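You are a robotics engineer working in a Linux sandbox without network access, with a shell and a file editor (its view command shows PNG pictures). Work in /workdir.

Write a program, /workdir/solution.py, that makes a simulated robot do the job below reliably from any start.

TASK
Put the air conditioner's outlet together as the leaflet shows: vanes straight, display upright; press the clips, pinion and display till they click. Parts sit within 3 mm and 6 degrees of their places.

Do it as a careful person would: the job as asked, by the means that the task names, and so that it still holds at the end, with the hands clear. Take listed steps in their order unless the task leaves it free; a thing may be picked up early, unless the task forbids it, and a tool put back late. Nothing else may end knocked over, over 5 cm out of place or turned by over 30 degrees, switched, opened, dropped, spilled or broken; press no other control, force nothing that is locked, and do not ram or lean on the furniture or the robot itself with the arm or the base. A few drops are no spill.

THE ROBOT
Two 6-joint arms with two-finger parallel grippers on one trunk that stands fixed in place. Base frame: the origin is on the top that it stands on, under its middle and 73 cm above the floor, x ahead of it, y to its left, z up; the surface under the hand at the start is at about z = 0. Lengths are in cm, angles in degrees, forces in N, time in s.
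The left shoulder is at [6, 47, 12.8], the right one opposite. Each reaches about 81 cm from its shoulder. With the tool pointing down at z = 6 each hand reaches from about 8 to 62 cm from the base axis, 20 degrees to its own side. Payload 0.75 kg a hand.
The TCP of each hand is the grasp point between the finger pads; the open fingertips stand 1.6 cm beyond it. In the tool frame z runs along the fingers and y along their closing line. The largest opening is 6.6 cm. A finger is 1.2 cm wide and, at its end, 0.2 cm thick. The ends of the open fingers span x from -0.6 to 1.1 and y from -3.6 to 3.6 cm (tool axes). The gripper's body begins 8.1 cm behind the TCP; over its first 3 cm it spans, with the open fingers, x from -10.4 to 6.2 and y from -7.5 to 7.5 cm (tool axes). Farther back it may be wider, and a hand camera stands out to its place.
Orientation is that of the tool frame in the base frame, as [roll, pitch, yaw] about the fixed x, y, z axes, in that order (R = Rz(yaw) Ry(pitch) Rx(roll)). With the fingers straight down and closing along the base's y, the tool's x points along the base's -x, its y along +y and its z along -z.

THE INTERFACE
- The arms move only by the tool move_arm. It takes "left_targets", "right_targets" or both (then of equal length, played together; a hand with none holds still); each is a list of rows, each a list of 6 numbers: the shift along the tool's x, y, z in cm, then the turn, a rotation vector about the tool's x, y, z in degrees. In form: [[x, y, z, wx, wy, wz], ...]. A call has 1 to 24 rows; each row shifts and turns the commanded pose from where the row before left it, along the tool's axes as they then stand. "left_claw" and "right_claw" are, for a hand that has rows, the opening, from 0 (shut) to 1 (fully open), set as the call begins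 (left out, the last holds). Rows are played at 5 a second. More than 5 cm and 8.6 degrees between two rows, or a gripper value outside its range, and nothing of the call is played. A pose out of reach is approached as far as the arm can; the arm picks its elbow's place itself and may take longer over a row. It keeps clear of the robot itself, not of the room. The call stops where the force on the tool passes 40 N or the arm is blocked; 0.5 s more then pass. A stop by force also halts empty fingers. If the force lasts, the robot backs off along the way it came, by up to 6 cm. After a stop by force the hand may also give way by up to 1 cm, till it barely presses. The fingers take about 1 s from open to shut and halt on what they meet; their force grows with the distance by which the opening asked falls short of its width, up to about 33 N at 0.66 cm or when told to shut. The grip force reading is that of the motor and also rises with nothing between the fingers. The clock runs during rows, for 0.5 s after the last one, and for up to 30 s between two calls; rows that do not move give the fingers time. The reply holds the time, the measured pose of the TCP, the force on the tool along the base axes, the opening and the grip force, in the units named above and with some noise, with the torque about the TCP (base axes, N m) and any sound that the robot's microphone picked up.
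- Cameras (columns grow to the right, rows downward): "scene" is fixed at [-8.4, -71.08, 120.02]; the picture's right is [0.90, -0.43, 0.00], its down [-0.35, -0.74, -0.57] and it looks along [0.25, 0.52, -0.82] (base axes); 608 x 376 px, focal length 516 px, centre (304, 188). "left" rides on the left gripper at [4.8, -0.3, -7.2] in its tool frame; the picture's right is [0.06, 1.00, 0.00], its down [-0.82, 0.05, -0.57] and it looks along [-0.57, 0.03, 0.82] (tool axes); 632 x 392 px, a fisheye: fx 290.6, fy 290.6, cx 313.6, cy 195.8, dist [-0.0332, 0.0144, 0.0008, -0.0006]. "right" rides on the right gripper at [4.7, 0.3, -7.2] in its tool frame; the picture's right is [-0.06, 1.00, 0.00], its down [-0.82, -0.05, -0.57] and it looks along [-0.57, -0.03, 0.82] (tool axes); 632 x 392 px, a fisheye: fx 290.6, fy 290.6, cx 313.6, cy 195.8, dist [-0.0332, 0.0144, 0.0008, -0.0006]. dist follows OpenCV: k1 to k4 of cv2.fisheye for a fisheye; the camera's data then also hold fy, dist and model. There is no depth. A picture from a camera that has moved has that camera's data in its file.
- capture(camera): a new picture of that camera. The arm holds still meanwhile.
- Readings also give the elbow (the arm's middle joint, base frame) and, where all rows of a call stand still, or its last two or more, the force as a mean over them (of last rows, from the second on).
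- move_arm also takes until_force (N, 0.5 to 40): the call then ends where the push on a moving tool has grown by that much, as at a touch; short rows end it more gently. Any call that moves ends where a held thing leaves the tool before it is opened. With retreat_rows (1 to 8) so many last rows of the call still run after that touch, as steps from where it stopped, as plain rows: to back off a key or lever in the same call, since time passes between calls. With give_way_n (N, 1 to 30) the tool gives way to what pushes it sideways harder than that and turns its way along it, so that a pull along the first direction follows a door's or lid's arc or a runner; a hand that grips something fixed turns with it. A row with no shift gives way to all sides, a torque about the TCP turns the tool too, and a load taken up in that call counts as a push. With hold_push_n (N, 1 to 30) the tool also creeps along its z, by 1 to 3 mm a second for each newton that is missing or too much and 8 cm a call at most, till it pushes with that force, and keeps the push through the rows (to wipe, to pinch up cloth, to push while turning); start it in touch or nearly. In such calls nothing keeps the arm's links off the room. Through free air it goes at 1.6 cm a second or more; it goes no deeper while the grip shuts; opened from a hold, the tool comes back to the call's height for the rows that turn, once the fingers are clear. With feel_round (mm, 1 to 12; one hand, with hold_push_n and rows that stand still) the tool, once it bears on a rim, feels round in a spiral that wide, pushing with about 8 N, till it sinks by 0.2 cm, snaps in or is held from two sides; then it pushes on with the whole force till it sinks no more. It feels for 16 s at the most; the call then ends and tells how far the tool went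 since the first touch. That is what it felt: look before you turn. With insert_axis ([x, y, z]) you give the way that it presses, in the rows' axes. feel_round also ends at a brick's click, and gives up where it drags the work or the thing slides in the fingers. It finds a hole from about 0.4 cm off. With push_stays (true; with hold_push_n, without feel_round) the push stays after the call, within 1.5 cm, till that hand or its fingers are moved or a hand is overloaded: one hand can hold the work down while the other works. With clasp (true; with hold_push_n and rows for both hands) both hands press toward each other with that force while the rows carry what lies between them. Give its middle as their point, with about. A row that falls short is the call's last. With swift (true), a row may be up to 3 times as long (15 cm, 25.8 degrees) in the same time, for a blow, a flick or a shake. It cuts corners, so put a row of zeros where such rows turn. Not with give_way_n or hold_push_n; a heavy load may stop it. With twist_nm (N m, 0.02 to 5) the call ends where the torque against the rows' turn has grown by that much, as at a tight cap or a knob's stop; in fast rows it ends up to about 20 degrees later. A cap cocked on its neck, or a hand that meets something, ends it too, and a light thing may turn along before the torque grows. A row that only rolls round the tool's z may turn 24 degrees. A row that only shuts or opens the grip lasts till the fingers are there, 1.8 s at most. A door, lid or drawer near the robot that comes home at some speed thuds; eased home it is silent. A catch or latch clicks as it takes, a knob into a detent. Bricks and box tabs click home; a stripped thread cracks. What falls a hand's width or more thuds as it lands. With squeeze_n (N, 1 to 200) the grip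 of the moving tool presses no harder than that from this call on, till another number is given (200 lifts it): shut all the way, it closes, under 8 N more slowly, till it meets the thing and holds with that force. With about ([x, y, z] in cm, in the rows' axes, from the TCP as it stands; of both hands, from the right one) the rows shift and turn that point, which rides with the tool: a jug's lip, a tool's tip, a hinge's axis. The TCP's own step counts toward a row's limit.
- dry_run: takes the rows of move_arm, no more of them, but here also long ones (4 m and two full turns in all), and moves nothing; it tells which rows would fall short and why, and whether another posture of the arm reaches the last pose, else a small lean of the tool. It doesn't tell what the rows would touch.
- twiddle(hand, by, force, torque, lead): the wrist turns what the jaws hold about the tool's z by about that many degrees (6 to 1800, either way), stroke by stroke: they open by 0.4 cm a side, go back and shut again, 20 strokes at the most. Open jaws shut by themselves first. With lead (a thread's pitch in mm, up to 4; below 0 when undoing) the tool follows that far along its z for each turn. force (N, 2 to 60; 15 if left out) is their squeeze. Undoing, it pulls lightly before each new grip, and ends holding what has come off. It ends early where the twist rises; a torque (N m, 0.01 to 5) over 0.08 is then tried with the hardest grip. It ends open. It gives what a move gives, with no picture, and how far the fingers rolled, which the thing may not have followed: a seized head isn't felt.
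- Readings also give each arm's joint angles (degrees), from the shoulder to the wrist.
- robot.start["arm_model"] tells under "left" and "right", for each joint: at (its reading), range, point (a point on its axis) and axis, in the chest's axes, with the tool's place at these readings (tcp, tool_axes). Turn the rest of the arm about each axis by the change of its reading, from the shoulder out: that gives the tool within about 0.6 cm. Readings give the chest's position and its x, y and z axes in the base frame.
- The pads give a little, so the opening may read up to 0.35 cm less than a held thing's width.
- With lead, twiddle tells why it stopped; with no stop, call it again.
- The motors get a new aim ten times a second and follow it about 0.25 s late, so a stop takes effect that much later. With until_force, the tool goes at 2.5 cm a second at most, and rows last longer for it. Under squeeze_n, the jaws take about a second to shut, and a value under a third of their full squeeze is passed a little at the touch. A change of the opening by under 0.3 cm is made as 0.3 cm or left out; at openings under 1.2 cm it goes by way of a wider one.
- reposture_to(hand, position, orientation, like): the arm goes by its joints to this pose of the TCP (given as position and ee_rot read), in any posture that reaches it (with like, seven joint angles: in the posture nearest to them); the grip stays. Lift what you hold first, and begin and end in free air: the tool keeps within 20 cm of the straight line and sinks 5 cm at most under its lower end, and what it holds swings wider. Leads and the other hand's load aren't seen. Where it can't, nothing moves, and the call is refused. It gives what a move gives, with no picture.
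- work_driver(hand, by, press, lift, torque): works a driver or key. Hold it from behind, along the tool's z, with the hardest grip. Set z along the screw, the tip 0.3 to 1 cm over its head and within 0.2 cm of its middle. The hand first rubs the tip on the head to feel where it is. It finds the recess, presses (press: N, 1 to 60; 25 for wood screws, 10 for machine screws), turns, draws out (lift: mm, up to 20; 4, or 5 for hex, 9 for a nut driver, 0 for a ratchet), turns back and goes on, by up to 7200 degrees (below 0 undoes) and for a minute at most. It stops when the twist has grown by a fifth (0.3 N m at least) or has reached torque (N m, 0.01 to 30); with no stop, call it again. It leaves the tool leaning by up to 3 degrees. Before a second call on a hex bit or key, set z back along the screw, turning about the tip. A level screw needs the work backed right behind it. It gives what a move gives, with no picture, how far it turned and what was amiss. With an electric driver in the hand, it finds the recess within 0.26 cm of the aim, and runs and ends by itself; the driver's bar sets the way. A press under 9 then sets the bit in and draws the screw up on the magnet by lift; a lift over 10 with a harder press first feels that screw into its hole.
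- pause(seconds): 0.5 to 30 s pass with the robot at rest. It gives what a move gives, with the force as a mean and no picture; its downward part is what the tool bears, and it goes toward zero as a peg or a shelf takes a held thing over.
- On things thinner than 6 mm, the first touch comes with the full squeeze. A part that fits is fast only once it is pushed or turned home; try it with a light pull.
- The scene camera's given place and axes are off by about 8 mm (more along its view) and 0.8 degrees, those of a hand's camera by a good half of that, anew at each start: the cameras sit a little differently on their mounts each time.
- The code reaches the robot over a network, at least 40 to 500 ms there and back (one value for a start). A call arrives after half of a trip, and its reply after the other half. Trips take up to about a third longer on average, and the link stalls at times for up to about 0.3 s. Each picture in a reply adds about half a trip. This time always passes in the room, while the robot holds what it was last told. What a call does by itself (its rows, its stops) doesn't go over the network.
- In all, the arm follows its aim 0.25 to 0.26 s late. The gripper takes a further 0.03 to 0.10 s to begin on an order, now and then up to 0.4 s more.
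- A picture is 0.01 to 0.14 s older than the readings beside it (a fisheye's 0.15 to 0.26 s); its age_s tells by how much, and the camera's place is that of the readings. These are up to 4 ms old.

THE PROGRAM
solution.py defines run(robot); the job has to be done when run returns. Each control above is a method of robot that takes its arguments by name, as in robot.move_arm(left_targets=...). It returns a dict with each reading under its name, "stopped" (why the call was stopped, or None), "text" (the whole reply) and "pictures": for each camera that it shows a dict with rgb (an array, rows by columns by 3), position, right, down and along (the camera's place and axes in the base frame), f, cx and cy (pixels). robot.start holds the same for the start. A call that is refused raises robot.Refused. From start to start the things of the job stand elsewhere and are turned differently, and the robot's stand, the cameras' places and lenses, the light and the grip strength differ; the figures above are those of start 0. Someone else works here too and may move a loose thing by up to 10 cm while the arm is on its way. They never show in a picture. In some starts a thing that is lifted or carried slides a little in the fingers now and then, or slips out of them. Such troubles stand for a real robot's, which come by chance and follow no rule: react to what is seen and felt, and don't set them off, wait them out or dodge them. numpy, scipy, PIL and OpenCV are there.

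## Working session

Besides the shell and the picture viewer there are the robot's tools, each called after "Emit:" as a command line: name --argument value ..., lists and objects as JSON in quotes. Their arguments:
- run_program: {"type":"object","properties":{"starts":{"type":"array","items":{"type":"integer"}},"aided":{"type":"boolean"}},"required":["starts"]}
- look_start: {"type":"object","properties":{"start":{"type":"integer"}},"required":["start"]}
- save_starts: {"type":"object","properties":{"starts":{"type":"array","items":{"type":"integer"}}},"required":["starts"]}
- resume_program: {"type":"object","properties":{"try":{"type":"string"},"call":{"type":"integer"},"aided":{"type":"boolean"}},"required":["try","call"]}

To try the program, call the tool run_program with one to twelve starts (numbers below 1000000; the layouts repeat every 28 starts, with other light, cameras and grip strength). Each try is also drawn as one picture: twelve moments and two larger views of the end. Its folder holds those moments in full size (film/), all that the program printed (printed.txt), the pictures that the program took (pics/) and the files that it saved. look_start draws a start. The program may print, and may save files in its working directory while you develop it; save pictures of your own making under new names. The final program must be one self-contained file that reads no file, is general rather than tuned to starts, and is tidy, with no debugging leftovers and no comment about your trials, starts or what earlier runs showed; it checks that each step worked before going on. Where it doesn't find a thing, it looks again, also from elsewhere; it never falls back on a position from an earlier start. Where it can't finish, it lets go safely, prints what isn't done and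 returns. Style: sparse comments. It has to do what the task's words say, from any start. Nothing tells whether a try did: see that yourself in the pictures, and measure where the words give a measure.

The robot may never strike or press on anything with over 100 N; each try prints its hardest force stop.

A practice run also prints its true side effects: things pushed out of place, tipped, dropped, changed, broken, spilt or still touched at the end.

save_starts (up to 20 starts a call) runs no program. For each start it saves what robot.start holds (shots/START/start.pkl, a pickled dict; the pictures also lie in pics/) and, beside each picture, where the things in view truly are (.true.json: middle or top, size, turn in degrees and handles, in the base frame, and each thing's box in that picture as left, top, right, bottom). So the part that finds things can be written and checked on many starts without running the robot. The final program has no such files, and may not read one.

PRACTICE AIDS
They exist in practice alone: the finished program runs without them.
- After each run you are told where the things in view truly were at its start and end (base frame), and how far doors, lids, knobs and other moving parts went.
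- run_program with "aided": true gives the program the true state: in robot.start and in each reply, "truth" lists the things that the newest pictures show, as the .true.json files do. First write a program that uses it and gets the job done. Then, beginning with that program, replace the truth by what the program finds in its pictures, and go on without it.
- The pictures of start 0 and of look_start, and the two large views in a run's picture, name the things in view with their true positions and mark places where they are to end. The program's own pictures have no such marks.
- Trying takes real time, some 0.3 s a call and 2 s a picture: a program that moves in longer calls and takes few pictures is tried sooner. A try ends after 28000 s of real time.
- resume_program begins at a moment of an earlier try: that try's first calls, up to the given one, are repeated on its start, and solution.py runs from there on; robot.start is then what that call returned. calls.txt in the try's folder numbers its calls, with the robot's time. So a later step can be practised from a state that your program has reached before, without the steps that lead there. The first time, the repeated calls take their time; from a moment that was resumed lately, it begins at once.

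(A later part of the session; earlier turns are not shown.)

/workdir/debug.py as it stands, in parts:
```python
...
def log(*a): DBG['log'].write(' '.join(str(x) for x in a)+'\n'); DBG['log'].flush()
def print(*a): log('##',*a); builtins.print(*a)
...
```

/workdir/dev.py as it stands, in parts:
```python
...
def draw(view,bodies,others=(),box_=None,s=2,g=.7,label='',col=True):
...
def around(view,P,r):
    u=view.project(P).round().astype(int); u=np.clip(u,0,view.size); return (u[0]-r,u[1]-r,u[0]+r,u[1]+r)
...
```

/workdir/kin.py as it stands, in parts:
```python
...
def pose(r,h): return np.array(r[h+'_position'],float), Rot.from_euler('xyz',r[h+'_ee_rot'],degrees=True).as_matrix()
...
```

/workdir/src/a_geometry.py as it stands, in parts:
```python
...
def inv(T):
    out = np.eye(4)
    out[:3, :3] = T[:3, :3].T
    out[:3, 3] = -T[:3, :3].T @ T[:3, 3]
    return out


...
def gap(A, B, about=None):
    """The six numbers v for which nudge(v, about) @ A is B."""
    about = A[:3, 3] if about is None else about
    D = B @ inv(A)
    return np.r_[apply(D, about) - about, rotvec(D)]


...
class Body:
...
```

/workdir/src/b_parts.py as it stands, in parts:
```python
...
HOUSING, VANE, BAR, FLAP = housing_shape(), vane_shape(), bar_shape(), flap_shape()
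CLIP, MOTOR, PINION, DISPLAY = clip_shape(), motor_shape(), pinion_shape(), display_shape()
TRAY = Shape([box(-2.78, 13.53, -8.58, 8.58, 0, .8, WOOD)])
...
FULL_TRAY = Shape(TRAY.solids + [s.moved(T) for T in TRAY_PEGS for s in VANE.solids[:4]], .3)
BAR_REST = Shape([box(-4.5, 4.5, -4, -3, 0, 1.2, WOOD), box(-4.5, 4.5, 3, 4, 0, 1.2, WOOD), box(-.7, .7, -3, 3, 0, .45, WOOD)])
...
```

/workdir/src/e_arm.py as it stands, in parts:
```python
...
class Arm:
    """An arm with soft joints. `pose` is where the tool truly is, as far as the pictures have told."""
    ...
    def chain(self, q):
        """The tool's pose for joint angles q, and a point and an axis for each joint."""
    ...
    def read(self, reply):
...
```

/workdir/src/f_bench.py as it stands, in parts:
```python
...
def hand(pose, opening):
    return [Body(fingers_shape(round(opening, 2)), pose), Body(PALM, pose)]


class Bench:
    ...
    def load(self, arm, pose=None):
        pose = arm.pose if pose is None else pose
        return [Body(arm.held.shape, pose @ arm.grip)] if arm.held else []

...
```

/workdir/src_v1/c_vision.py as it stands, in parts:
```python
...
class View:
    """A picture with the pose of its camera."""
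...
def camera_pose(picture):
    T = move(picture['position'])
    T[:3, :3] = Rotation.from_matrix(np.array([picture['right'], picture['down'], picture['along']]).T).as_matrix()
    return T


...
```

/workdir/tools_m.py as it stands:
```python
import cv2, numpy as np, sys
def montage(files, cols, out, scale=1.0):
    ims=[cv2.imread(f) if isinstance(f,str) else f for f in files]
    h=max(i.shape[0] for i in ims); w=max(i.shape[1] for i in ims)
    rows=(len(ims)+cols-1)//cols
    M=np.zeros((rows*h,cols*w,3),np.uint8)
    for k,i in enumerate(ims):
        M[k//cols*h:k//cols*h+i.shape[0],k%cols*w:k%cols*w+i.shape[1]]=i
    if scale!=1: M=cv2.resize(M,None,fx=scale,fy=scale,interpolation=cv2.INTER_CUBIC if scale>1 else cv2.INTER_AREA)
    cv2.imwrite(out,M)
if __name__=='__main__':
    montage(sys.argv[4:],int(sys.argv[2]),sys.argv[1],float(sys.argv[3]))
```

Emit:
run_program --starts '[0,21]'

```text
start 0: the program ran to its end; ended at 1768 s after 1160 calls; force stops 0; side effects: none; picture: runs/020_start0/film.png
truly, at the start (base frame, cm): air vane middle [22.9, 42.9, 3.5], turned -76.0 degrees; air vane middle [23.9, 38.8, 3.5], turned -76.0 degrees; air vane middle [24.9, 34.7, 3.5], turned -76.0 degrees; air vane middle [26.0, 30.6, 3.5], turned -76.0 degrees; air vane middle [31.4, 45.0, 3.5], turned -76.0 degrees; air vane middle [32.4, 40.9, 3.5], turned -76.0 degrees; air vane middle [33.5, 36.9, 3.5], turned -76.0 degrees; air vane middle [34.5, 32.8, 3.5], turned -76.0 degrees; link bar middle [14.5, -24.4, 1.2], turned -15.0 degrees; link bar middle [38.8, -30.8, 1.2], turned -8.0 degrees; louvre flap middle [41.8, 5.3, 1.6], turned -98.0 degrees; swing motor middle [8.5, -12.9, 1.5], turned 8.0 degrees; bearing clip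 middle [38.3, -26.1, 0.6], turned -58.0 degrees; bearing clip middle [13.1, 4.2, 0.6], turned 68.0 degrees; drive pinion middle [55.0, -31.3, 0.9], turned -172.0 degrees; display module middle [32.3, -41.0, 1.1], turned 98.0 degrees
truly, at the end (base frame, cm): air vane middle [22.9, 42.9, 3.5], turned -76.0 degrees; air vane middle [23.9, 38.8, 3.5], turned -76.0 degrees; air vane middle [24.9, 34.7, 3.5], turned -76.0 degrees; air vane middle [26.0, 30.6, 3.5], turned -76.0 degrees; air vane middle [31.4, 45.0, 3.5], turned -76.0 degrees; air vane middle [32.4, 40.9, 3.5], turned -76.0 degrees; air vane middle [33.5, 36.9, 3.5], turned -76.0 degrees; air vane middle [34.5, 32.8, 3.5], turned -76.0 degrees; link bar middle [14.5, -24.4, 1.2], turned -15.0 degrees; link bar middle [38.8, -30.8, 1.2], turned -8.0 degrees; louvre flap middle [22.6, 3.0, 3.2], turned -90.0 degrees; swing motor middle [29.4, -15.3, 2.3], turned -90.0 degrees; bearing clip middle [24.0, -12.4, 3.6], turned -90.0 degrees; bearing clip middle [24.0, 17.8, 3.6], turned -90.0 degrees; drive pinion middle [55.0, -31.3, 0.9], turned -172.0 degrees; display module middle [29.0, 20.8, 1.9], turned -90.0 degrees
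done flap 168
a clip was not found
a clip was not found
done motor 825
the right arm has no free way
the right arm has no free way
the right arm has no free way
the right arm has no free way
the right arm has no free way
the right arm has no free way
the right arm has no free way
the right arm has no free way
the right arm has no free way
the right arm has no free way
the pinion is not in its place
done display 913
cpu 159 calls 914 pics 211 clock 1768

start 21: the program ran to its end; ended at 1343 s after 780 calls; force stops 0; side effects: none; picture: runs/020_start21/film.png
truly, at the start (base frame, cm): air vane middle [22.5, 39.4, 3.5], turned -89.0 degrees; air vane middle [22.6, 35.2, 3.5], turned -89.0 degrees; air vane middle [22.6, 31.0, 3.5], turned -89.0 degrees; air vane middle [22.7, 26.8, 3.5], turned -89.0 degrees; air vane middle [31.3, 39.5, 3.5], turned -89.0 degrees; air vane middle [31.4, 35.3, 3.5], turned -89.0 degrees; air vane middle [31.4, 31.1, 3.5], turned -89.0 degrees; air vane middle [31.5, 26.9, 3.5], turned -89.0 degrees; link bar middle [19.8, -32.0, 0.6], turned 57.0 degrees; link bar middle [44.3, -28.9, 1.2], turned 6.0 degrees; louvre flap middle [44.4, -1.5, 1.6], turned -83.0 degrees; swing motor middle [16.6, -18.3, 1.5], turned -158.0 degrees; bearing clip middle [12.7, -27.5, 0.6], turned -108.0 degrees; bearing clip middle [61.5, -29.5, 0.6], turned 55.0 degrees; drive pinion middle [15.3, -9.6, 0.9], turned 103.0 degrees; display module middle [39.4, -44.1, 1.1], turned 164.0 degrees
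truly, at the end (base frame, cm): air vane middle [22.5, 39.4, 3.5], turned -89.0 degrees; air vane middle [22.6, 35.2, 3.5], turned -89.0 degrees; air vane middle [22.6, 31.0, 3.5], turned -89.0 degrees; air vane middle [22.7, 26.8, 3.5], turned -89.0 degrees; air vane middle [31.3, 39.5, 3.5], turned -89.0 degrees; air vane middle [31.4, 35.3, 3.5], turned -89.0 degrees; air vane middle [31.4, 31.1, 3.5], turned -89.0 degrees; air vane middle [31.5, 26.9, 3.5], turned -89.0 degrees; link bar middle [19.8, -32.0, 0.6], turned 57.0 degrees; link bar middle [44.3, -28.9, 1.2], turned 6.0 degrees; louvre flap middle [22.6, -1.9, 3.2], turned -90.0 degrees; swing motor middle [16.6, -18.3, 1.5], turned -158.0 degrees; bearing clip middle [24.0, -17.0, 3.6], turned -89.0 degrees; bearing clip middle [61.5, -29.5, 0.6], turned 55.0 degrees; drive pinion middle [15.3, -9.6, 0.9], turned 103.0 degrees; display module middle [39.4, -44.1, 1.1], turned 164.0 degrees
done flap 211
the right arm has no free way
the right arm has no free way
a clip was not found
liefs, 1.0)
  File "solution.py", line 1465, in efforts
    T = pose @ grasps.poses
        ~~~~~^~~~~~~~~~~~~~
ValueError: matmul: Input operand 0 does not have enough dimensions (has 0, gufunc core with signature (n?,k),(k,m?)->(n?,m?) requires 1)

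cpu 144 calls 620 pics 152 clock 1342
```

```bash
cd /workdir && grep -v "  cmd " runs/020_start0/log.txt | awk '/^PLAN/{f=1} f' | grep -v -E "steer step|> rise" | cut -c1-190 | awk '/> seek/{s=1; print} /^PLAN|^##/{s=0} !s' | head -150
```

```text
PLAN flap t283 c127 left from [41.   5.4  1.8] lean (-1, 1) w 4.49 -> [23.2  2.5  2.9] lean (0, 0) slop 0 up 0 SEAT
[55 l c130 H 0.76 d[ 1.38 -0.62  0.01]]
     check FLAP 0.96 sup 1.00 shown 0.58 [ 0.06 -0.24 -0.22 -0.63  1.06 -0.23] [41.06  5.13  1.61]
     fingers 6.29 -> 6.26 f 0 moved [-0.5  1.3 -1.5]
     fingers 0.00 -> 4.38 f 33 moved [ 0.1 -0.2 -0.1]
[56 l c145 H 0.69 d[ 0.46 -0.83  0.56]]
     grip 1.00 [ 0.01 -0.01  0.04  0.36  0.05 -0.02] w 4.38
   > insert
[57 l c147 H 0.82 d[ 0.59 -0.57 -0.5 ]]
     grip 0.95 [-0.02 -0.    0.01  0.27  0.02 -0.02] w 4.38
[58 l c150 H 0.84 d[ 0.53 -1.    0.01]]
     grip 0.96 [-0.02 -0.   -0.    0.19  0.02  0.01] w 4.38
   > let_go
     fingers 5.48 -> 5.49 f 0 moved [-0.   0.1 -0.4]
     fingers 6.60 -> 6.58 f 0 moved [ 0.3 -0.1  0.6]
[59 l c168 H 0.84 d[ 0.19 -1.11  0.29]]
     check FLAP 0.92 sup 0.95 shown 0.58 [0.03 0.01 0.03 0.02 0.71 0.06] [21.77  2.48  3.23]
ERROR flap 0.20 0.7 [ 0.01 -0.06  0.18 -0.08  0.66  0.08]
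## done flap 168
PLAN left clip t342 c168 left from [12.4  4.   0.6] lean (-25, 0) w 2.70 -> [12.9 23.8  0. ] lean (50, 0) slop 15 up 0 
[60 l c171]
     check CLIP 0.89 sup 0.95 shown 1.00 [-0.14  0.02 -0.09  0.01 -0.14 -1.45] [12.25  4.04  0.5 ]
     fingers 4.50 -> 4.48 f 0 moved [ 1.1 -0.5 -0.1]
     fingers 0.00 -> 2.59 f 33 moved [2.1 0.4 0.3]
[61 l c188 H 0.87 d[-0.87  1.02 -0.07]]
     grip 0.91 [ 0.02 -0.   -0.03 -0.19  0.61 -0.25] w 2.59
   > set_down
[62 l c190 H 0.83 d[ 0.29 -0.13  0.83]]
     grip 0.82 [-0.01  0.01  0.    0.57  1.86 -0.81] w 2.59
   > let_go
     fingers 3.69 -> 3.67 f 0 moved [-0.4  0.  -0.2]
     fingers 6.60 -> 6.58 f 0 moved [ 0.1 -0.6  0.7]
[63 l c203 H 0.78 d[-1.19 -0.59 -0.26]]
     check CLIP 0.54 sup 0.94 shown 1.00 [-0.21 -0.27 -0.05 -0.12  0.17 -0.14] [12.79 23.72  0.7 ]
     check CLIP 0.10 sup 0.17 shown 1.00 [ 0.16 -0.43 -0.09  0.09 -0.11  3.83] [13.72 25.71  0.66]
PLAN left clip t406 c203 left from [12.8 23.7  0.7] lean (0, 0) w 2.70 -> [23.2 17.6  2.7] lean (0, 0) slop 0 up 0 SEAT
[64 l c206 H 0.87 d[ 0.28 -0.12 -0.09]]
     check CLIP 0.83 sup 0.92 shown 1.00 [-0.07 -0.28 -0.13  0.22  0.11 -0.26] [12.72 23.45  0.57]
     fingers 4.50 -> 4.48 f 0 moved [-0.1  1.8 -1.3]
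     fingers 0.00 -> 2.59 f 33 moved [ 0.3 -0.1 -0.2]
[65 l c222 H 0.84 d[-0.21 -1.23  0.09]]
     grip 0.91 [ 0.02  0.03  0.05  0.13 -1.61 -0.02] w 2.59
   > insert
[66 l c224 H 0.79 d[ 0.7  -0.81  0.21]]
     grip 0.63 [-0.03  0.    0.06 -0.31  1.26  0.17] w 2.59
[67 l c228 H 0.74 d[ 0.32 -1.01  0.01]]
     grip 0.72 [-0.06  0.08  0.1   0.35  0.19  0.1 ] w 2.59
   > press
   REPLY left None ['heard: snap']
   > let_go
     fingers 3.65 -> 3.67 f 0 moved [-1.3  2.3 -0.2]
     fingers 6.60 -> 6.54 f 0 moved [ 0.5 -0.8  1.6]
[68 l c259 H 0.75 d[ 0.13 -1.29  0.22]]
     check CLIP 0.26 sup 0.51 shown 0.33 [ 0.16 -0.18  0.02  0.18  0.08  1.86] [23.47 17.08  2.27]
     check CLIP 0.13 sup 0.26 shown 0.75 [-0.03 -0.18  0.01 -0.05 -0.01  6.24] [24.21 17.15  1.42]
     check CLIP 0.26 sup 0.69 shown 0.25 [ 0.   -0.06  0.   -0.    0.04 15.53] [23.61 16.78  1.56]
     check CLIP 0.26 sup 0.71 shown 0.25 [ 0.   -0.01  0.    0.13 -0.04  1.59] [23.61 16.77  1.57]
   > inspect
[69 l c261 H 0.84 d[ 0.22 -0.1   0.03]]
     check CLIP 0.27 sup 0.79 shown 0.23 [ 0.3   0.29  0.02  0.06 -0.02  1.94] [23.62 17.54  2.27]
   > seek
## a clip was not found
PLAN right clip t859 c406 right from [ 37.4 -26.4   0.6] lean (-30, 0) w 2.70 -> [ 35.6 -23.8   0. ] lean (50, 0) slop 10 up 0 
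[123 r c409]
     check CLIP 0.89 sup 0.96 shown 1.00 [ 0.01 -0.03 -0.08  0.   -0.04  0.36] [ 37.43 -26.39   0.48]
     fingers 3.50 -> 3.50 f 0 moved [-0.3  0.2 -1.5]
     fingers 0.00 -> 2.59 f 33 moved [0.4 0.1 0.1]
[124 r c426]
     grip 0.96 [ 0.03  0.01  0.    0.18 -0.42  0.2 ] w 2.59
   > set_down
[125 r c428]
     grip 0.74 [-0.03 -0.01 -0.05 -0.64  0.42  0.13] w 2.59
   > let_go
     fingers 3.69 -> 3.67 f 0 moved [-0.4 -0.1 -0. ]
     fingers 6.60 -> 6.58 f 0 moved [0.3 0.8 2. ]
[126 r c444]
     check CLIP 0.78 sup 0.97 shown 1.00 [ 0.09  0.1  -0.04 -0.3   0.42 -0.53] [ 35.59 -23.89   0.71]
PLAN right clip t925 c444 right from [ 35.6 -23.9   0.7] lean (0, 0) w 2.70 -> [ 23.2 -12.6   2.7] lean (0, 0) slop 0 up 0 SEAT
[127 r c447 H 0.74 d[-0.43  0.1   0.11]]
     check CLIP 0.66 sup 0.78 shown 1.00 [ 0.1   0.4  -0.14  0.04  0.19  0.42] [ 35.7  -23.5    0.57]
     fingers 4.50 -> 4.48 f 0 moved [ 0.8 -0.6 -1. ]
     fingers 0.00 -> 2.59 f 33 moved [ 0.6 -0.2 -0.3]
[128 r c462]
     grip 0.70 [-0.05 -0.01 -0.06  0.01 -1.88 -0.12] w 2.59
   > insert
[129 r c464 H 0.77 d[-0.94 -0.03  0.06]]
     grip 0.80 [-0.04  0.    0.14 -0.12  2.14  0.24] w 2.59
[130 r c471 H 0.77 d[-1.   -0.12  0.01]]
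     grip 0.64 [-0.05 -0.04  0.08 -0.04 -0.02 -0.23] w 2.59
   > press
   REPLY right None ['heard: snap']
   > let_go
     fingers 3.65 -> 3.67 f 0 moved [-1.5 -1.6 -0.9]
     fingers 6.60 -> 6.54 f 0 moved [0.4 1.  1.3]
[131 r c508 H 0.76 d[-0.89 -0.05  0.14]]
     check CLIP 0.66 sup 0.68 shown 0.65 [-0.07  0.    0.1  -0.22  0.24 -2.77] [ 23.22 -12.26   2.96]
ERROR right clip 0.61 2.8 [ 0.06  0.31 -0.53  0.4  -0.02 -2.73]
PLAN right clip t1014 c508 right from [ 23.2 -12.3   3. ] lean (-45, 0) w 2.70 -> [12.5 -5.8  0. ] lean (-35, 0) slop 10 up 0 
[132 r c511 H 0.71 d[-1.06  0.15 -0.04]]
     check CLIP 0.67 sup 0.69 shown 0.61 [-0.02 -0.15 -0.01 -0.39  0.07  2.43] [ 23.19 -12.41   2.94]
     fingers 4.50 -> 4.44 f 0 moved [-0.5 -0.6 -1.5]
     fingers 0.00 -> 2.59 f 33 moved [0.7 0.7 0.9]
   REPLY right None ['heard: pop']
[133 r c525 H 0.77 d[-0.36 -0.44 -0.27]]
     grip 0.89 [ 0.09  0.01 -0.11 -0.1  -1.13 -0.3 ] w 2.59
   > set_down
[134 r c528 H 0.81 d[-1.11  0.3   0.02]]
     grip 0.89 [-0.    0.    0.   -0.05  0.62 -0.12] w 2.59
   > let_go
     fingers 3.69 -> 3.67 f 0 moved [ 0.2  0.2 -0.4]
     fingers 6.60 -> 6.58 f 0 moved [0.1 0.7 1.5]
[135 r c539 H 0.83 d[-0.87 -0.61 -0.26]]
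     check CLIP 0.89 sup 0.95 shown 1.00 [-0.05  0.05 -0.11 -0.37  0.05  1.96] [12.46 -5.95  0.64]
PLAN right clip t1076 c539 right from [12.5 -5.9  0.6] lean (0, 0) w 2.70 -> [ 23.2 -12.6   2.7] lean (0, 0) slop 0 up 0 SEAT
[136 r c541 H 0.82 d[-1.42 -0.17 -0.05]]
     check CLIP 0.85 sup 0.89 shown 1.00 [-0.03  0.14 -0.18 -0.33  0.03  0.93] [12.43 -5.8   0.47]
     fingers 4.50 -> 4.48 f 0 moved [ 0.9 -0.5 -0.9]
     fingers 0.00 -> 2.55 f 33 moved [-0.9 -0.4 -0.5]
[137 r c556 H 0.92 d[-1.04  0.06 -0.45]]
     grip 0.82 [-0.03 -0.01 -0.09  0.33 -1.38 -0.24] w 2.55
   > insert
[138 r c558 H 0.78 d[-0.97 -0.05  0.05]]
     grip 0.67 [-0.05 -0.03  0.12  0.07  1.31  0.03] w 2.55
[139 r c562 H 0.78 d[-1.22 -0.19 -0.07]]
     grip 0.65 [-0.03  0.02  0.05 -0.15  0.04 -0.03] w 2.55
   > press
   REPLY right None ['heard: snap']
   > let_go
     fingers 3.65 -> 3.67 f 0 moved [-0.7 -1.5 -2.3]
     fingers 6.60 -> 6.54 f 0 moved [0.3 0.4 0.8]
[140 r c595 H 0.75 d[-1.   -0.02 -0.01]]
     check CLIP 0.61 sup 0.63 shown 0.66 [-0.05 -0.01  0.13 -0.37  0.3  -1.15] [ 23.18 -12.3    3.04]
     check CLIP 0.12 sup 0.38 shown 0.47 [-0.35  0.03  0.   -0.03 -0.03 17.09] [ 23.97 -12.34   2.16]
     check CLIP 0.13 sup 0.43 shown 0.42 [ 0.23 -0.4  -0.03  0.14  0.16 -1.42] [ 22.19 -11.98   2.13]
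ERROR right clip 0.52 1.2 [ 0.03  0.27 -0.45  0.62 -0.25 -0.99]
PLAN right clip t1151 c595 right from [ 23.2 -12.3   3. ] lean (16, 0) w 2.70 -> [ 23.2 -12.6   2.7] lean (15, 0) slop 0 up 0 SEAT
[141 r c597 H 0.75 d[-1.21 -0.2  -0.22]]
     check CLIP 0.70 sup 0.72 shown 0.91 [-0.    0.07  0.09 -0.7   0.21  1.71] [ 23.18 -12.23   3.13]
     fingers 3.50 -> 3.46 f 0 moved [ 0.6 -0.6 -0.7]
     fingers 0.00 -> 2.59 f 33 moved [-0.2  0.  -0.1]
   REPLY right None ['heard: pop']
[142 r c609 H 0.76 d[-0.55  0.19 -0.24]]
     grip 0.79 [ 0.08 -0.   -0.22  0.01  2.71  0.15] w 2.59
   > insert
[143 r c611 H 0.76 d[-0.75  0.34  0.09]]
     grip 0.84 [ 0.03  0.   -0.05 -0.02  0.49 -0.12] w 2.59
[144 r c615 H 0.76 d[-0.92  0.21  0.24]]
     grip 0.73 [ 0.02  0.   -0.02  0.2   0.55  0.03] w 2.59
   > press
   REPLY right None ['heard: snap']
```

```bash
cd /workdir && awk '/^\[67 l/{f=1} /^\[68 l/{f=0} f' runs/020_start0/log.txt | cut -c1-130; awk '/^\[130 r/{f=1} /^\[131 r/{f=0} f' runs/020_start0/log.txt | cut -c1-130; cat >> dev.py <<'EOF'
SH=dict(HOUSING=HOUSING,VANE=VANE,BAR=BAR,FLAP=FLAP,CLIP=CLIP,MOTOR=MOTOR,PINION=PINION,DISPLAY=DISPLAY,FULL_TRAY=FULL_TRAY,BAR_REST=BAR_REST,TRAY=TRAY)
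def getview(d,n):
    l=d['views'][n]; v=View(dict(l['pic'],rgb=cv2.imdecode(l['pic']['rgb'],1)),l['pose']); v.covers=hand(l['tool'],l['width'])[:1]; v.side=l['side']; v.tool=l['tool']; v.fits=l['fits']; return v
def loadrun(run): return pickle.load(open(f'/workdir/runs/{run}/log.pkl','rb'))
def show(run,ns,r=90,s=2.5,cols=4,k=None,full=False,out='tmp/m.png'):
    d=loadrun(run); ims=[]
    for n in ns:
        v=getview(d,n); fs=[f for f in v.fits if f[0] not in('HOUSING','F','TRAY')]
        f=(fs[k] if k is not None else max(fs,key=lambda f:f[2])) if fs else None
        b=[Body(SH[f[0]],v.pose@f[1])] if f else []
        ims.append(draw(v,b,v.covers,None if full or not b else around(v,b[0].middle,r),s=s,label='%d %s'%(n,'%s %.2f'%(f[0],f[2]) if f else '')))
    montage(ims,cols,out)
EOF
export OMP_NUM_THREADS=1 OPENBLAS_NUM_THREADS=1; python3 -c "
exec(open('dev.py').read()); show('020_start0',[65,66,67,68,69,129,130,131,132,140,141,143],r=75,k=0)"
```

```text
[67 l c228 H 0.74 d[ 0.32 -1.01  0.01]]
     grip 0.72 [-0.06  0.08  0.1   0.35  0.19  0.1 ] w 2.59
      steer step 0.15 push None from [ 1.8  0.   4.8 -0.1  0.3  0.1]
        cmd  -1.2  -0.0  -1.5 | off  -0.5   0.4   3.2   -0.0   0.4   0.1 | F   4.1  -0.2   4.3 b 4.2 push -0.4
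        cmd   0.3  -0.3  -1.5 | off  -0.1   1.2   1.2    0.0   0.1   0.2 | F   2.3   0.5   5.5 b 5.0 push 0.5
        cmd   0.0  -0.8  -1.5 | off   0.1   1.2   0.2   -0.1   0.1   0.0 | F   3.7  -0.1   4.7 b 4.4 push -0.2
      steer step 0.15 push 4 from [ 0.1  1.2  5.7 -0.1  0.1  0. ]
        cmd  -0.1  -0.8  -1.5 | off  -0.3   0.7   4.0   -0.1   0.1  -0.0 | F   2.9   0.6   5.3 b 4.9 push 0.3
        cmd   0.2  -0.5  -1.5 | off  -0.1  -0.5   2.2   -0.0  -0.1   0.0 | F   1.6   0.6   5.0 b 4.5 push -0.1
        cmd   0.1   0.4  -1.5 | off   0.0  -0.5   0.7    0.1  -0.1   0.0 | F   0.8   0.7   4.8 b 4.0 push -0.6
        cmd  -0.0   0.4  -1.2 | off   0.5  -0.4  -0.7    0.1  -0.1  -0.0 | F   0.8  -0.1   4.8 b 4.0 push -0.6
      steer step 0.25 push 4 from [ 0.5 -0.4  7.4  0.1 -0.1 -0. ]
        cmd  -0.1   0.1  -2.5 | off   1.1  -0.3   5.5   -0.2  -0.3  -0.0 | F   3.0  -0.1   5.8 b 5.5 push 0.9
        cmd  -0.3   0.1  -2.5 | off  -0.2   0.5   1.4    0.2   0.2  -0.2 | F   0.2   0.3   3.4 b 3.2 push -1.3
        cmd   0.1  -0.2  -1.9 | off   1.0  -0.0   1.0   -0.1   0.1  -0.2 | F   3.2  -0.3   3.6 b 3.4 push -1.2
        cmd  -0.3   0.0  -1.5 | off   0.9   0.0  -0.1   -0.0   0.2  -0.2 | F   1.0   0.0   3.9 b 3.2 push -1.3
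   > press
        cmd   0.0   0.0  -1.5 | off   1.0  -0.2  -0.8   -0.1   0.2  -0.2 | F   2.8  -0.5   5.9 b 5.5 push 0.9
        cmd   0.0   0.0  -1.5 | off   1.1  -0.1  -0.9   -0.1   0.2  -0.1 | F   2.0  -0.2  10.3 b 9.6 push 5.0
        cmd   0.0   0.0  -1.5 | off   2.1   0.1  -1.0   -0.4   0.0  -0.0 | F   2.2   0.4  15.0 b 14.1 push 9.5
        cmd   0.0   0.0  -1.5 | off   2.3  -0.0  -1.1   -0.4  -0.0  -0.0 | F  -0.4  -0.2  19.6 b 18.0 push 13.4
        cmd   0.0   0.0  -1.5 | off   2.3  -0.0  -1.1   -0.4  -0.0  -0.0 | F  -0.6  -0.2  19.5 b 17.9 push 13.3
   REPLY left None ['heard: snap']
        cmd   0.0   0.0  -1.5 | off   1.4  -0.1  -2.3   -0.3   0.0  -0.0 | F  -2.7  -0.4  21.1 b 18.6 push 14.0
        cmd   0.0   0.0  -1.5 | off   1.5  -0.0  -2.4   -0.4   0.0  -0.0 | F  -5.9   0.3  23.3 b 20.3 push 15.8
        cmd   0.0   0.0  -1.5 | off   1.5  -0.1  -2.4   -0.4   0.0   0.0 | F  -4.1   0.2  26.2 b 23.2 push 18.6
        cmd   0.0   0.0  -1.5 | off   1.8  -0.1  -3.0   -0.6  -0.1   0.1 | F  -5.8  -0.1  28.5 b 25.0 push 20.4
        cmd   0.0   0.0  -1.5 | off   2.0  -0.4  -4.1   -0.8  -0.2   0.1 | F  -4.4   0.0  29.0 b 25.9 push 21.3
        cmd   0.0   0.0  -1.5 | off   2.0  -0.4  -4.3   -0.9  -0.2   0.2 | F  -6.5   0.0  29.0 b 25.4 push 20.9
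        cmd   0.0   0.0  -1.5 | off   2.9  -1.0  -8.1   -0.9  -0.3   0.1 | F  -3.5  -0.0  25.1 b 22.4 push 17.8
        cmd   0.0   0.0  -1.5 | off   3.3  -1.1  -9.9   -0.9  -0.2   0.1 | F  -2.7  -0.2  23.6 b 21.3 push 16.7
        cmd   0.0   0.0  -1.5 | off   3.6  -1.4 -11.0   -1.0  -0.3   0.2 | F  -2.2   0.2  24.0 b 21.8 push 17.2
   > let_go
        cmd   0.0   0.0   6.7 | off   3.4  -1.4 -11.1   -1.0  -0.3  -0.0 | F   3.5  -0.8   8.4 b 9.5 push 4.9
        cmd   0.0   0.0   2.2 | off   3.4  -1.3 -10.9   -0.9  -0.3  -0.1 | F   0.7   0.2  -1.3 b -0.2 push -4.8
     fingers 3.65 -> 3.67 f 0 moved [-1.3  2.3 -0.2]
   > rise
     fingers 6.60 -> 6.54 f 0 moved [ 0.5 -0.8  1.6]
[130 r c471 H 0.77 d[-1.   -0.12  0.01]]
     grip 0.64 [-0.05 -0.04  0.08 -0.04 -0.02 -0.23] w 2.59
      steer step 0.15 push None from [ 0.3  1.2  5.9  0.3 -0.   0.4]
        cmd  -0.2  -0.8  -1.5 | off   0.5   0.3   3.7    0.0   0.2   0.0 | F  -9.0   0.3   0.0 b -0.7 push -2.2
        cmd  -0.3  -0.2  -1.5 | off   1.1  -1.3   3.8    0.0  -0.2   0.2 | F  -4.0  -0.1   2.1 b 0.7 push 0.1
        cmd  -0.8   0.9  -1.5 | off   1.5  -1.0   2.7   -0.0  -0.2  -0.2 | F  -5.4  -0.1   1.2 b 1.0 push 0.4
        cmd  -1.0   0.7  -1.5 | off   1.9  -0.9   2.1    0.1  -0.2  -0.3 | F  -0.0  -0.4   3.7 b 3.0 push 2.1
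        cmd  -1.3   0.6  -1.5 | off   1.3   0.5   1.1    0.2   0.1   0.1 | F   1.0  -0.2   4.8 b 4.3 push 3.4
        cmd  -0.9  -0.3  -1.5 | off  -0.1   0.6  -1.6    0.2   0.1   0.1 | F   1.5   0.1   4.3 b 3.9 push 3.0
      steer step 0.15 push 4 from [-0.1  0.6  3.9  0.2  0.1  0.1]
        cmd   0.1  -0.4  -1.5 | off   0.3   0.6   3.1    0.2   0.1   0.1 | F   1.0   0.2   4.7 b 4.2 push 2.3
        cmd  -0.2  -0.4  -1.5 | off   0.0   0.2   1.1    0.1  -0.3  -0.3 | F   1.2  -0.6   4.3 b 3.9 push 1.9
        cmd  -0.0  -0.2  -1.5 | off  -0.9  -0.9  -1.1   -0.3  -0.2  -0.0 | F  -4.0  -0.8   2.9 b 2.4 push 0.4
      steer step 0.25 push 4 from [-0.9 -0.9  7.  -0.3 -0.2 -0. ]
        cmd   0.3   0.3  -2.5 | off  -0.8  -1.3   5.1   -0.5  -0.1  -0.0 | F  -1.1  -1.0   4.2 b 3.3 push 1.3
        cmd   0.2   0.4  -2.5 | off   1.0  -0.4   1.8    0.1  -0.1  -0.1 | F   2.1  -0.6   3.8 b 3.5 push 1.6
        cmd  -0.3   0.1  -2.3 | off   2.1   0.0   1.2    0.4  -0.2  -0.1 | F   6.7  -0.3   3.2 b 3.9 push 2.0
        cmd  -0.6  -0.0  -1.7 | off   1.8   0.0  -0.4    0.6  -0.2   0.0 | F   3.0  -1.1   1.4 b 2.7 push 0.8
   > press
        cmd   0.0   0.0  -1.5 | off   1.6  -0.1  -0.4    0.5  -0.2   0.0 | F   0.7  -1.2   3.0 b 3.1 push 1.1
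        cmd   0.0   0.0  -1.5 | off   1.7  -0.1  -0.5    0.5  -0.2   0.0 | F   1.2  -0.8   5.5 b 5.3 push 3.4
        cmd   0.0   0.0  -1.5 | off   1.9  -0.1  -0.6    0.6  -0.2   0.0 | F   0.8  -0.7  10.2 b 9.4 push 7.4
        cmd   0.0   0.0  -1.5 | off   2.0  -0.1  -0.7    0.6  -0.2   0.0 | F   0.4  -0.5  12.7 b 11.8 push 9.8
        cmd   0.0   0.0  -1.5 | off   2.5  -0.2  -0.5    0.8  -0.3   0.0 | F   3.5  -0.4  17.2 b 16.8 push 14.8
        cmd   0.0   0.0  -1.5 | off   2.9  -0.1  -0.7    0.9  -0.4   0.0 | F   0.9  -0.3  19.0 b 18.0 push 16.0
   REPLY right None ['heard: snap']
        cmd   0.0   0.0  -1.5 | off   2.5  -0.1  -1.6    0.9  -0.4   0.0 | F   0.0  -0.4  20.0 b 18.6 push 16.6
        cmd   0.0   0.0  -1.5 | off   2.5  -0.1  -1.8    0.9  -0.4  -0.1 | F  -1.5  -0.3  24.3 b 22.5 push 20.5
        cmd   0.0   0.0  -1.5 | off   2.5  -0.1  -2.0    0.9  -0.4  -0.1 | F  -6.1  -0.2  25.2 b 22.4 push 20.4
        cmd   0.0   0.0  -1.5 | off   2.6  -0.1  -2.1    1.0  -0.4  -0.1 | F  -7.3  -0.9  27.8 b 24.7 push 22.7
        cmd   0.0   0.0  -1.5 | off   2.8  -0.0  -2.6    1.1  -0.5  -0.1 | F  -4.9  -0.3  28.8 b 26.1 push 24.2
        cmd   0.0   0.0  -1.5 | off   2.9   0.2  -4.3    1.4  -0.7   0.0 | F  -5.3  -0.1  28.4 b 25.8 push 23.9
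        cmd   0.0   0.0  -1.5 | off   3.1   0.1  -4.8    1.4  -0.7   0.0 | F  -7.0  -0.3  30.6 b 27.4 push 25.5
        cmd   0.0   0.0  -1.5 | off   3.2   0.2  -4.9    1.4  -0.7   0.0 | F  -7.9  -0.6  34.2 b 30.8 push 28.8
   > let_go
        cmd   0.0   0.0  11.0 | off   3.1   0.2  -4.9    1.1  -0.5   0.0 | F  -5.8  -0.5  15.1 b 14.0 push 12.0
        cmd   0.0   0.0   4.8 | off   3.1   0.2  -4.8    0.7  -0.3   0.0 | F  -3.1  -0.2   5.3 b 5.0 push 3.1
        cmd   0.0   0.0   1.5 | off   3.1   0.1  -4.8    0.6  -0.3   0.0 | F  -1.4  -0.5   1.0 b 1.4 push -0.6
     fingers 3.65 -> 3.67 f 0 moved [-1.5 -1.6 -0.9]
   > rise
        cmd   0.0   0.0   0.7 | off   0.1   0.7  -6.2   -0.2   0.1   0.1 | F   1.7  -0.3   2.0 b 2.9 push 0.9
        cmd   0.0   0.0   0.7 | off  -0.7   0.9  -6.6   -0.3   0.1   0.1 | F   3.4   0.1   0.8 b 2.2 push 0.2
        cmd   0.0   0.0   0.5 | off  -1.2   0.9  -6.6   -0.4   0.2   0.1 | F   2.3   0.0   0.3 b 1.4 push -0.6
     fingers 6.60 -> 6.54 f 0 moved [0.4 1.  1.3]
```

View /workdir/tmp/m.png

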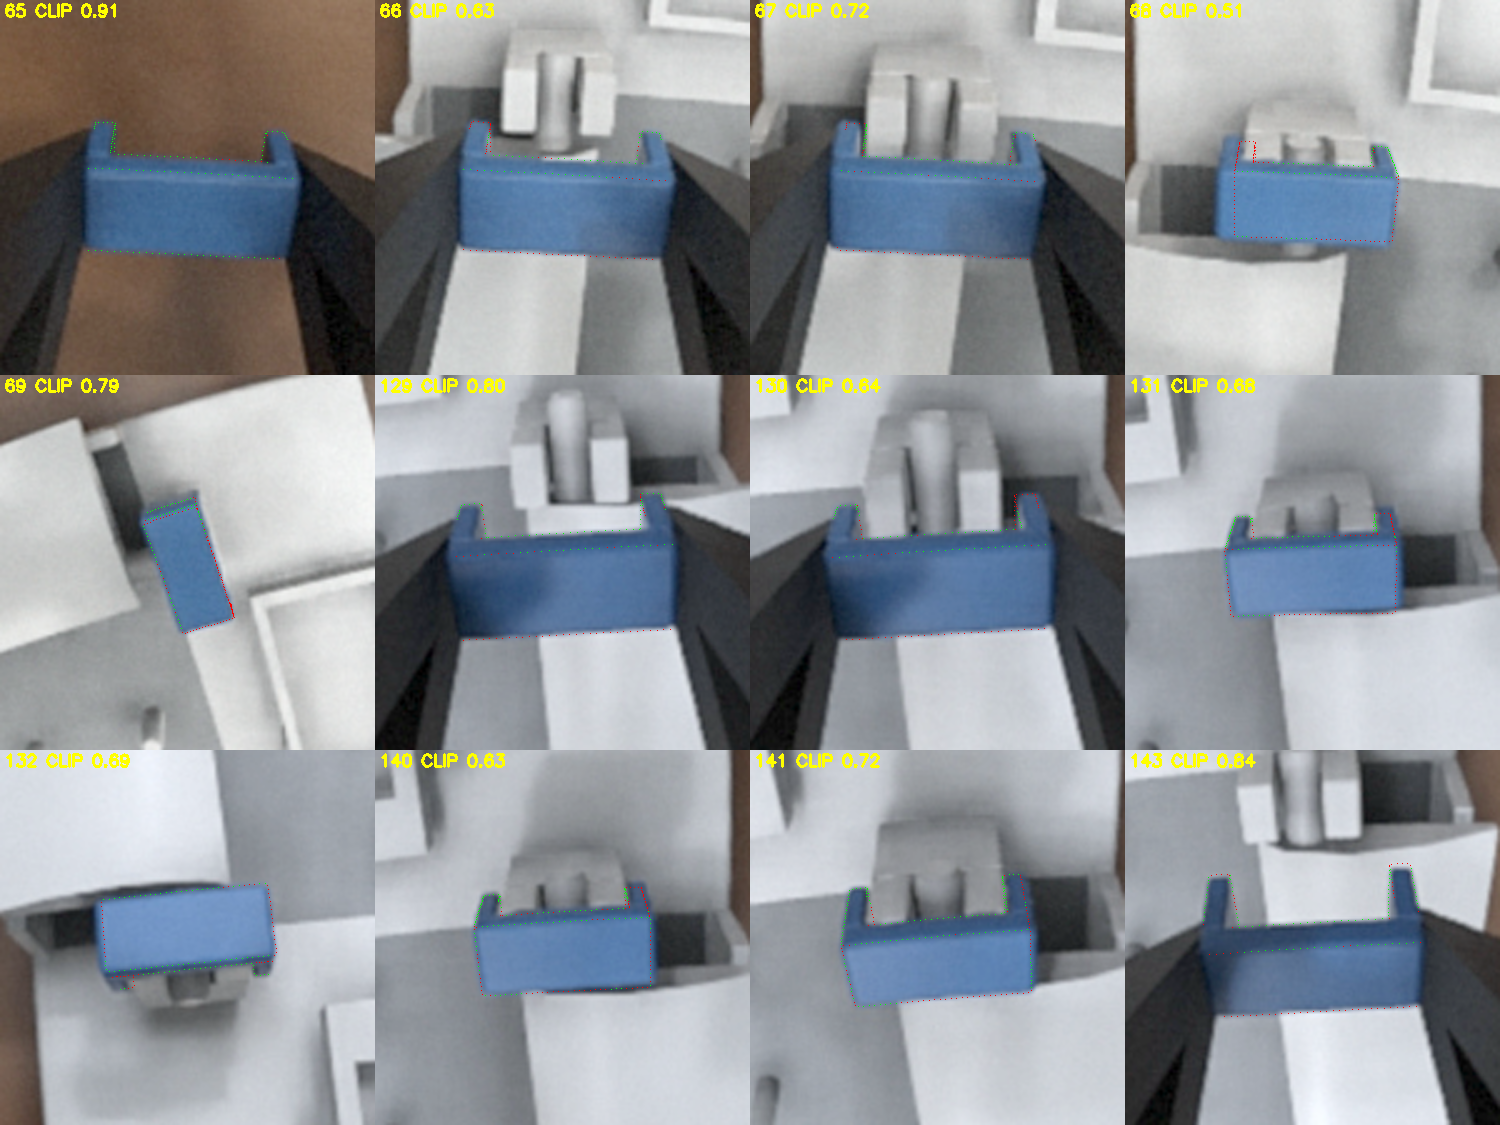

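```bash
cd /workdir && export OMP_NUM_THREADS=1 OPENBLAS_NUM_THREADS=1; cat > tmp/q.py <<'EOF'
exec(open('dev.py').read())
class Fake:
    def __init__(s,st): s.start=pickle.load(open(f'/workdir/shots/{st}/start.pkl','rb'))
run='020_start0'; d=loadrun(run); arms={s:Arm(Fake(0),s) for s in('left','right')}
files=sorted(glob.glob(f'runs/{run}/pics/*.json'),key=lambda f:int(os.path.basename(f).split('_')[0])); files=[f for f in files if '/000_' not in f]
print(len(files),len(d['views']))
for n in list(range(8,14))+list(range(54,70))+list(range(127,133)):
    l=d['views'][n]; a=arms[l['side']]; j=json.load(open(files[n]))
    r=[r for r in d['reads'] if r[0]==l['side'] and r[6]<l['call']][-1]
    A=a.chain(r[1])[0]; B=camera_pose(j)@inv(a.told_mount); g=gap(A,B)
    print(n,l['side'],r[1].round(0),'tool-frame d',(10*g[:3]@A[:3,:3]).round(2),(g[3:]@A[:3,:3]).round(2))
EOF
python3 tmp/q.py; grep -v "  cmd " runs/020_start0/log.txt | awk '/^PLAN motor/{f=1} f' | grep -v -E "steer step|> rise" | cut -c1-190 | uniq | head -90
```

```text
211 211
8 left [ 55.   2. 110.  -3.  67.  74.] tool-frame d [ 0.15  0.27 -0.  ] [-0.03  0.02  0.  ]
9 left [ 73. -23. 137. -26.  41.  47.] tool-frame d [-0.19 -0.12 -0.28] [-0.01 -0.02 -0.09]
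10 left [ 64.  22.  86.  -3.  71. -48.] tool-frame d [-0.78  0.68  0.05] [-0.03 -0.04 -0.08]
11 left [ 67.   9. 109.  -8.  35.   9.] tool-frame d [-0.22  0.11 -0.  ] [-0.02 -0.04 -0.07]
12 left [45. 18. 94.  5. 84. 22.] tool-frame d [-0.46 -0.24 -0.47] [ 0.03 -0.04  0.  ]
13 left [ 59.  13. 100.  -2.  65.  58.] tool-frame d [ 0.16 -0.03 -0.42] [ 0.02 -0.01  0.  ]
54 right [ 26.   2. 105.   2.  71.   0.] tool-frame d [ 0.13  0.09 -0.04] [ 0.1  -0.01 -0.04]
55 left [ 51.  44.  56.  -5.  77. -47.] tool-frame d [-1.05  0.32 -0.12] [-0.03 -0.   -0.05]
56 left [ 51.  45.  56.  -3.  77. -48.] tool-frame d [-0.97  0.32 -0.52] [-0.05 -0.04 -0.05]
57 left [ 72.  27.  82.  -4.  69. -20.] tool-frame d [-0.99  0.44  0.2 ] [-0.06 -0.03 -0.04]
58 left [ 72.  28.  83.  -4.  67. -19.] tool-frame d [-1.03  0.48 -0.03] [-0.08 -0.06 -0.06]
59 left [ 72.  27.  81.  -4.  69. -19.] tool-frame d [-1.03  0.28 -0.33] [-0.1  -0.06 -0.06]
60 left [ 75.  12. 118.  23.  30. 126.] tool-frame d [-0.32  0.82  0.3 ] [ 0.01  0.05 -0.03]
61 left [ 75.  12. 118.  24.  30. 125.] tool-frame d [-0.18  0.88  0.  ] [-0.03  0.05 -0.04]
62 left [ 89.  22. 111. -20.  93. 164.] tool-frame d [ 0.79  0.57 -0.64] [-0.01  0.06 -0.07]
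63 left [ 89.  23. 111. -20.  95. 163.] tool-frame d [ 0.61  0.96 -0.76] [-0.04  0.08 -0.05]
64 left [ 75.  -8. 138.  -3.  48. -36.] tool-frame d [-0.94  0.38  0.23] [-0.05  0.03  0.02]
65 left [ 75.  -7. 138.  -3.  48. -37.] tool-frame d [-1.08  0.55 -0.42] [-0.05 -0.04 -0.05]
66 left [ 61.   4. 113.  -4.  62. -30.] tool-frame d [-0.82  0.54 -0.13] [-0.05 -0.03 -0.01]
67 left [ 61.   5. 116.  -3.  56. -31.] tool-frame d [-1.15  0.26 -0.02] [-0.07 -0.06 -0.05]
68 left [ 61.   5. 116.  -3.  56. -31.] tool-frame d [-1.2   0.29 -0.31] [-0.11 -0.03  0.04]
69 left [ 59.   2. 110.  -3.  66.  37.] tool-frame d [-0.43 -0.14 -0.11] [-0.02 -0.01 -0.06]
127 right [ 37.  14. 109.   2.  56. -30.] tool-frame d [0.34 0.78 0.15] [ 0.02  0.01 -0.04]
128 right [ 38.  14. 108.   2.  56. -30.] tool-frame d [ 0.02  0.71 -0.05] [ 0.06  0.01 -0.02]
129 right [ 64.  12. 102.   0.  65. -24.] tool-frame d [-0.02  0.99  0.08] [ 0.02  0.05 -0.04]
130 right [ 63.  12. 106.   2.  59. -25.] tool-frame d [ 0.33  0.96 -0.14] [ 0.02  0.04 -0.02]
131 right [ 64.  12. 106.   1.  60. -24.] tool-frame d [ 0.01  0.95 -0.08] [ 0.06 -0.   -0.03]
132 right [ 49.  -1. 139.  86.  24.  69.] tool-frame d [-0.3   0.22 -0.04] [ 0.02 -0.03  0.  ]
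PLAN motor t1543 c779 right from [  7.7 -13.    1.5] lean (0, 0) w 2.80 -> [ 28.9 -15.5   0.8] lean (0, 0) slop 0 up 0 SEAT
[196 r c782 H 0.58 d[-0.8  -0.38 -0.23]]
     check MOTOR 0.80 sup 0.92 shown 1.00 [-0.1   0.03 -0.21 -0.35 -0.4   2.42] [  7.59 -12.99   1.24]
     fingers 4.60 -> 4.55 f 0 moved [ 0.4  0.1 -1. ]
     fingers 0.00 -> 2.66 f 32 moved [ 0.5 -0.5  0. ]
[197 r c802]
     grip 0.84 [ 0.02 -0.01 -0.03  0.43 -0.67 -0.37] w 2.66
   > insert
[198 r c805 H 0.74 d[-0.44 -0.04  0.03]]
     grip 0.60 [ 0.02  0.01 -0.03 -0.03 -0.12 -0.18] w 2.66
[199 r c809 H 0.70 d[-0.34  0.02 -0.11]]
[200 r c810 H 0.70 d[-0.1  -0.05 -0.12]]
     grip 0.55 [-0.2   0.    0.22 -0.29 -4.18  0.61] w 2.66
   > let_go
     fingers 3.76 -> 3.74 f 0 moved [-1.5  1.2  0.1]
     fingers 6.60 -> 6.54 f 0 moved [0.6 0.8 1.8]
[201 r c825 H 0.77 d[ 0.04  0.17 -0.25]]
     check MOTOR 0.67 sup 0.75 shown 1.00 [-0.13 -0.02  0.02 -0.05 -0.23  1.16] [ 28.65 -15.49   2.1 ]
ERROR motor 0.19 0.9 [ 0.11  0.06 -0.15  0.31 -0.18  0.85]
## done motor 825
PLAN pinion t1612 c825 right from [ 54.4 -31.3   0.8] lean (-20, 0) w 2.16 -> [ 29.  -15.5   2.9] lean (-20, 0) slop 0 up 0 SEAT
## the right arm has no free way
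PLAN pinion t1612 c825 right from [ 54.4 -31.3   0.8] lean (-20, 0) w 2.16 -> [ 29.  -15.5   2.9] lean (-20, 0) slop 0 up 0 SEAT
## the right arm has no free way
PLAN pinion t1612 c825 right from [ 54.4 -31.3   0.8] lean (-20, 0) w 2.16 -> [ 29.  -15.5   2.9] lean (-20, 0) slop 0 up 0 SEAT
## the right arm has no free way
PLAN pinion t1612 c825 right from [ 54.4 -31.3   0.8] lean (-20, 0) w 2.16 -> [ 29.  -15.5   2.9] lean (-20, 0) slop 0 up 0 SEAT
## the right arm has no free way
PLAN pinion t1612 c825 right from [ 54.4 -31.3   0.8] lean (-20, 0) w 2.16 -> [ 29.  -15.5   2.9] lean (-20, 0) slop 0 up 0 SEAT
## the right arm has no free way
PLAN pinion t1612 c825 right from [ 54.4 -31.3   0.8] lean (-20, 0) w 2.16 -> [ 29.  -15.5   2.9] lean (-20, 0) slop 0 up 0 SEAT
## the right arm has no free way
PLAN pinion t1612 c825 right from [ 54.4 -31.3   0.8] lean (-20, 0) w 2.16 -> [ 29.  -15.5   2.9] lean (-20, 0) slop 0 up 0 SEAT
## the right arm has no free way
PLAN pinion t1612 c825 right from [ 54.4 -31.3   0.8] lean (-20, 0) w 2.16 -> [ 29.  -15.5   2.9] lean (-20, 0) slop 0 up 0 SEAT
## the right arm has no free way
PLAN pinion t1612 c825 right from [ 54.4 -31.3   0.8] lean (-20, 0) w 2.16 -> [ 29.  -15.5   2.9] lean (-20, 0) slop 0 up 0 SEAT
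## the right arm has no free way
PLAN pinion t1612 c825 right from [ 54.4 -31.3   0.8] lean (-20, 0) w 2.16 -> [ 29.  -15.5   2.9] lean (-20, 0) slop 0 up 0 SEAT
## the right arm has no free way
## the pinion is not in its place
PLAN display t1612 c825 right from [ 31.5 -41.1   1.1] lean (0, 0) w 3.20 -> [12. -0.  0.] lean (0, 0) slop 0 up 0 
[202 r c827]
     check DISPLAY 0.77 sup 0.94 shown 1.00 [-0.08 -0.09 -0.04 -0.18  0.68  0.55] [ 31.44 -41.21   1.05]
     fingers 5.00 -> 5.04 f 0 moved [ 0.  -0.3 -0.2]
     fingers 0.00 -> 3.08 f 33 moved [-1.   0.2  0. ]
[203 r c844]
     grip 0.94 [ 0.07  0.   -0.01 -0.03  0.14  0.23] w 3.08
   > set_down
[204 r c847 H 0.95 d[-0.9  -0.38 -0.05]]
     grip 0.92 [ 0.    0.   -0.01 -0.07 -0.1   0.01] w 3.08
   > let_go
     fingers 4.18 -> 4.17 f 0 moved [ 0.2 -0.5 -0.1]
     fingers 6.60 -> 6.58 f 0 moved [-0.3  0.5  1.1]
[205 r c859 H 0.87 d[-1.13  0.07  0.04]]
     check DISPLAY 0.71 sup 0.85 shown 1.00 [-0.21 -0.02 -0.04 -0.49 -0.26  0.09] [11.79 -0.01  1.08]
PLAN display t1683 c859 left from [11.8 -0.   1.1] lean (1, 0) w 3.20 -> [28.2 20.6  0.8] lean (0, 0) slop 0 up 0 SEAT
[206 l c862 H 0.68 d[ 0.33 -0.29 -0.03]]
     check DISPLAY 0.73 sup 0.87 shown 1.00 [ 0.01 -0.05  0.03  0.68  0.25  0.18] [11.8  -0.06  1.11]
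     fingers 5.00 -> 4.97 f 0 moved [-0.1  0.8 -0.8]
     fingers 0.00 -> 3.08 f 33 moved [-0.7  0.6 -0.4]
[207 l c877 H 0.82 d[ 0.3  -1.   -0.05]]
     grip 0.94 [ 0.09 -0.    0.01  0.31  0.13 -0.11] w 3.08
   > insert
[208 l c879 H 0.70 d[ 0.2  -0.19  0.25]]
     grip 0.96 [-0.01 -0.    0.02  0.02  0.06  0.16] w 3.08
[209 l c883 H 0.61 d[ 0.33 -0.    0.3 ]]
     grip 0.92 [ 0.   -0.    0.02  0.07  0.21 -0.03] w 3.08
   > press
   REPLY left None ['heard: snap']
   > let_go
     fingers 4.18 -> 4.09 f 0 moved [0.2 3.4 0. ]
     fingers 6.60 -> 6.58 f 0 moved [ 0.4 -0.5  1.4]
[210 l c913 H 0.62 d[ 0.28 -0.04  0.33]]
     check DISPLAY 0.71 sup 0.87 shown 1.00 [0.01 0.01 0.1  0.02 0.11 0.05] [28.32 20.59  1.8 ]
ERROR display 0.13 0.4 [ 0.08  0.   -0.11 -0.3  -0.18 -0.09]
## done display 913
## cpu 159 calls 914 pics 211 clock 1768
```

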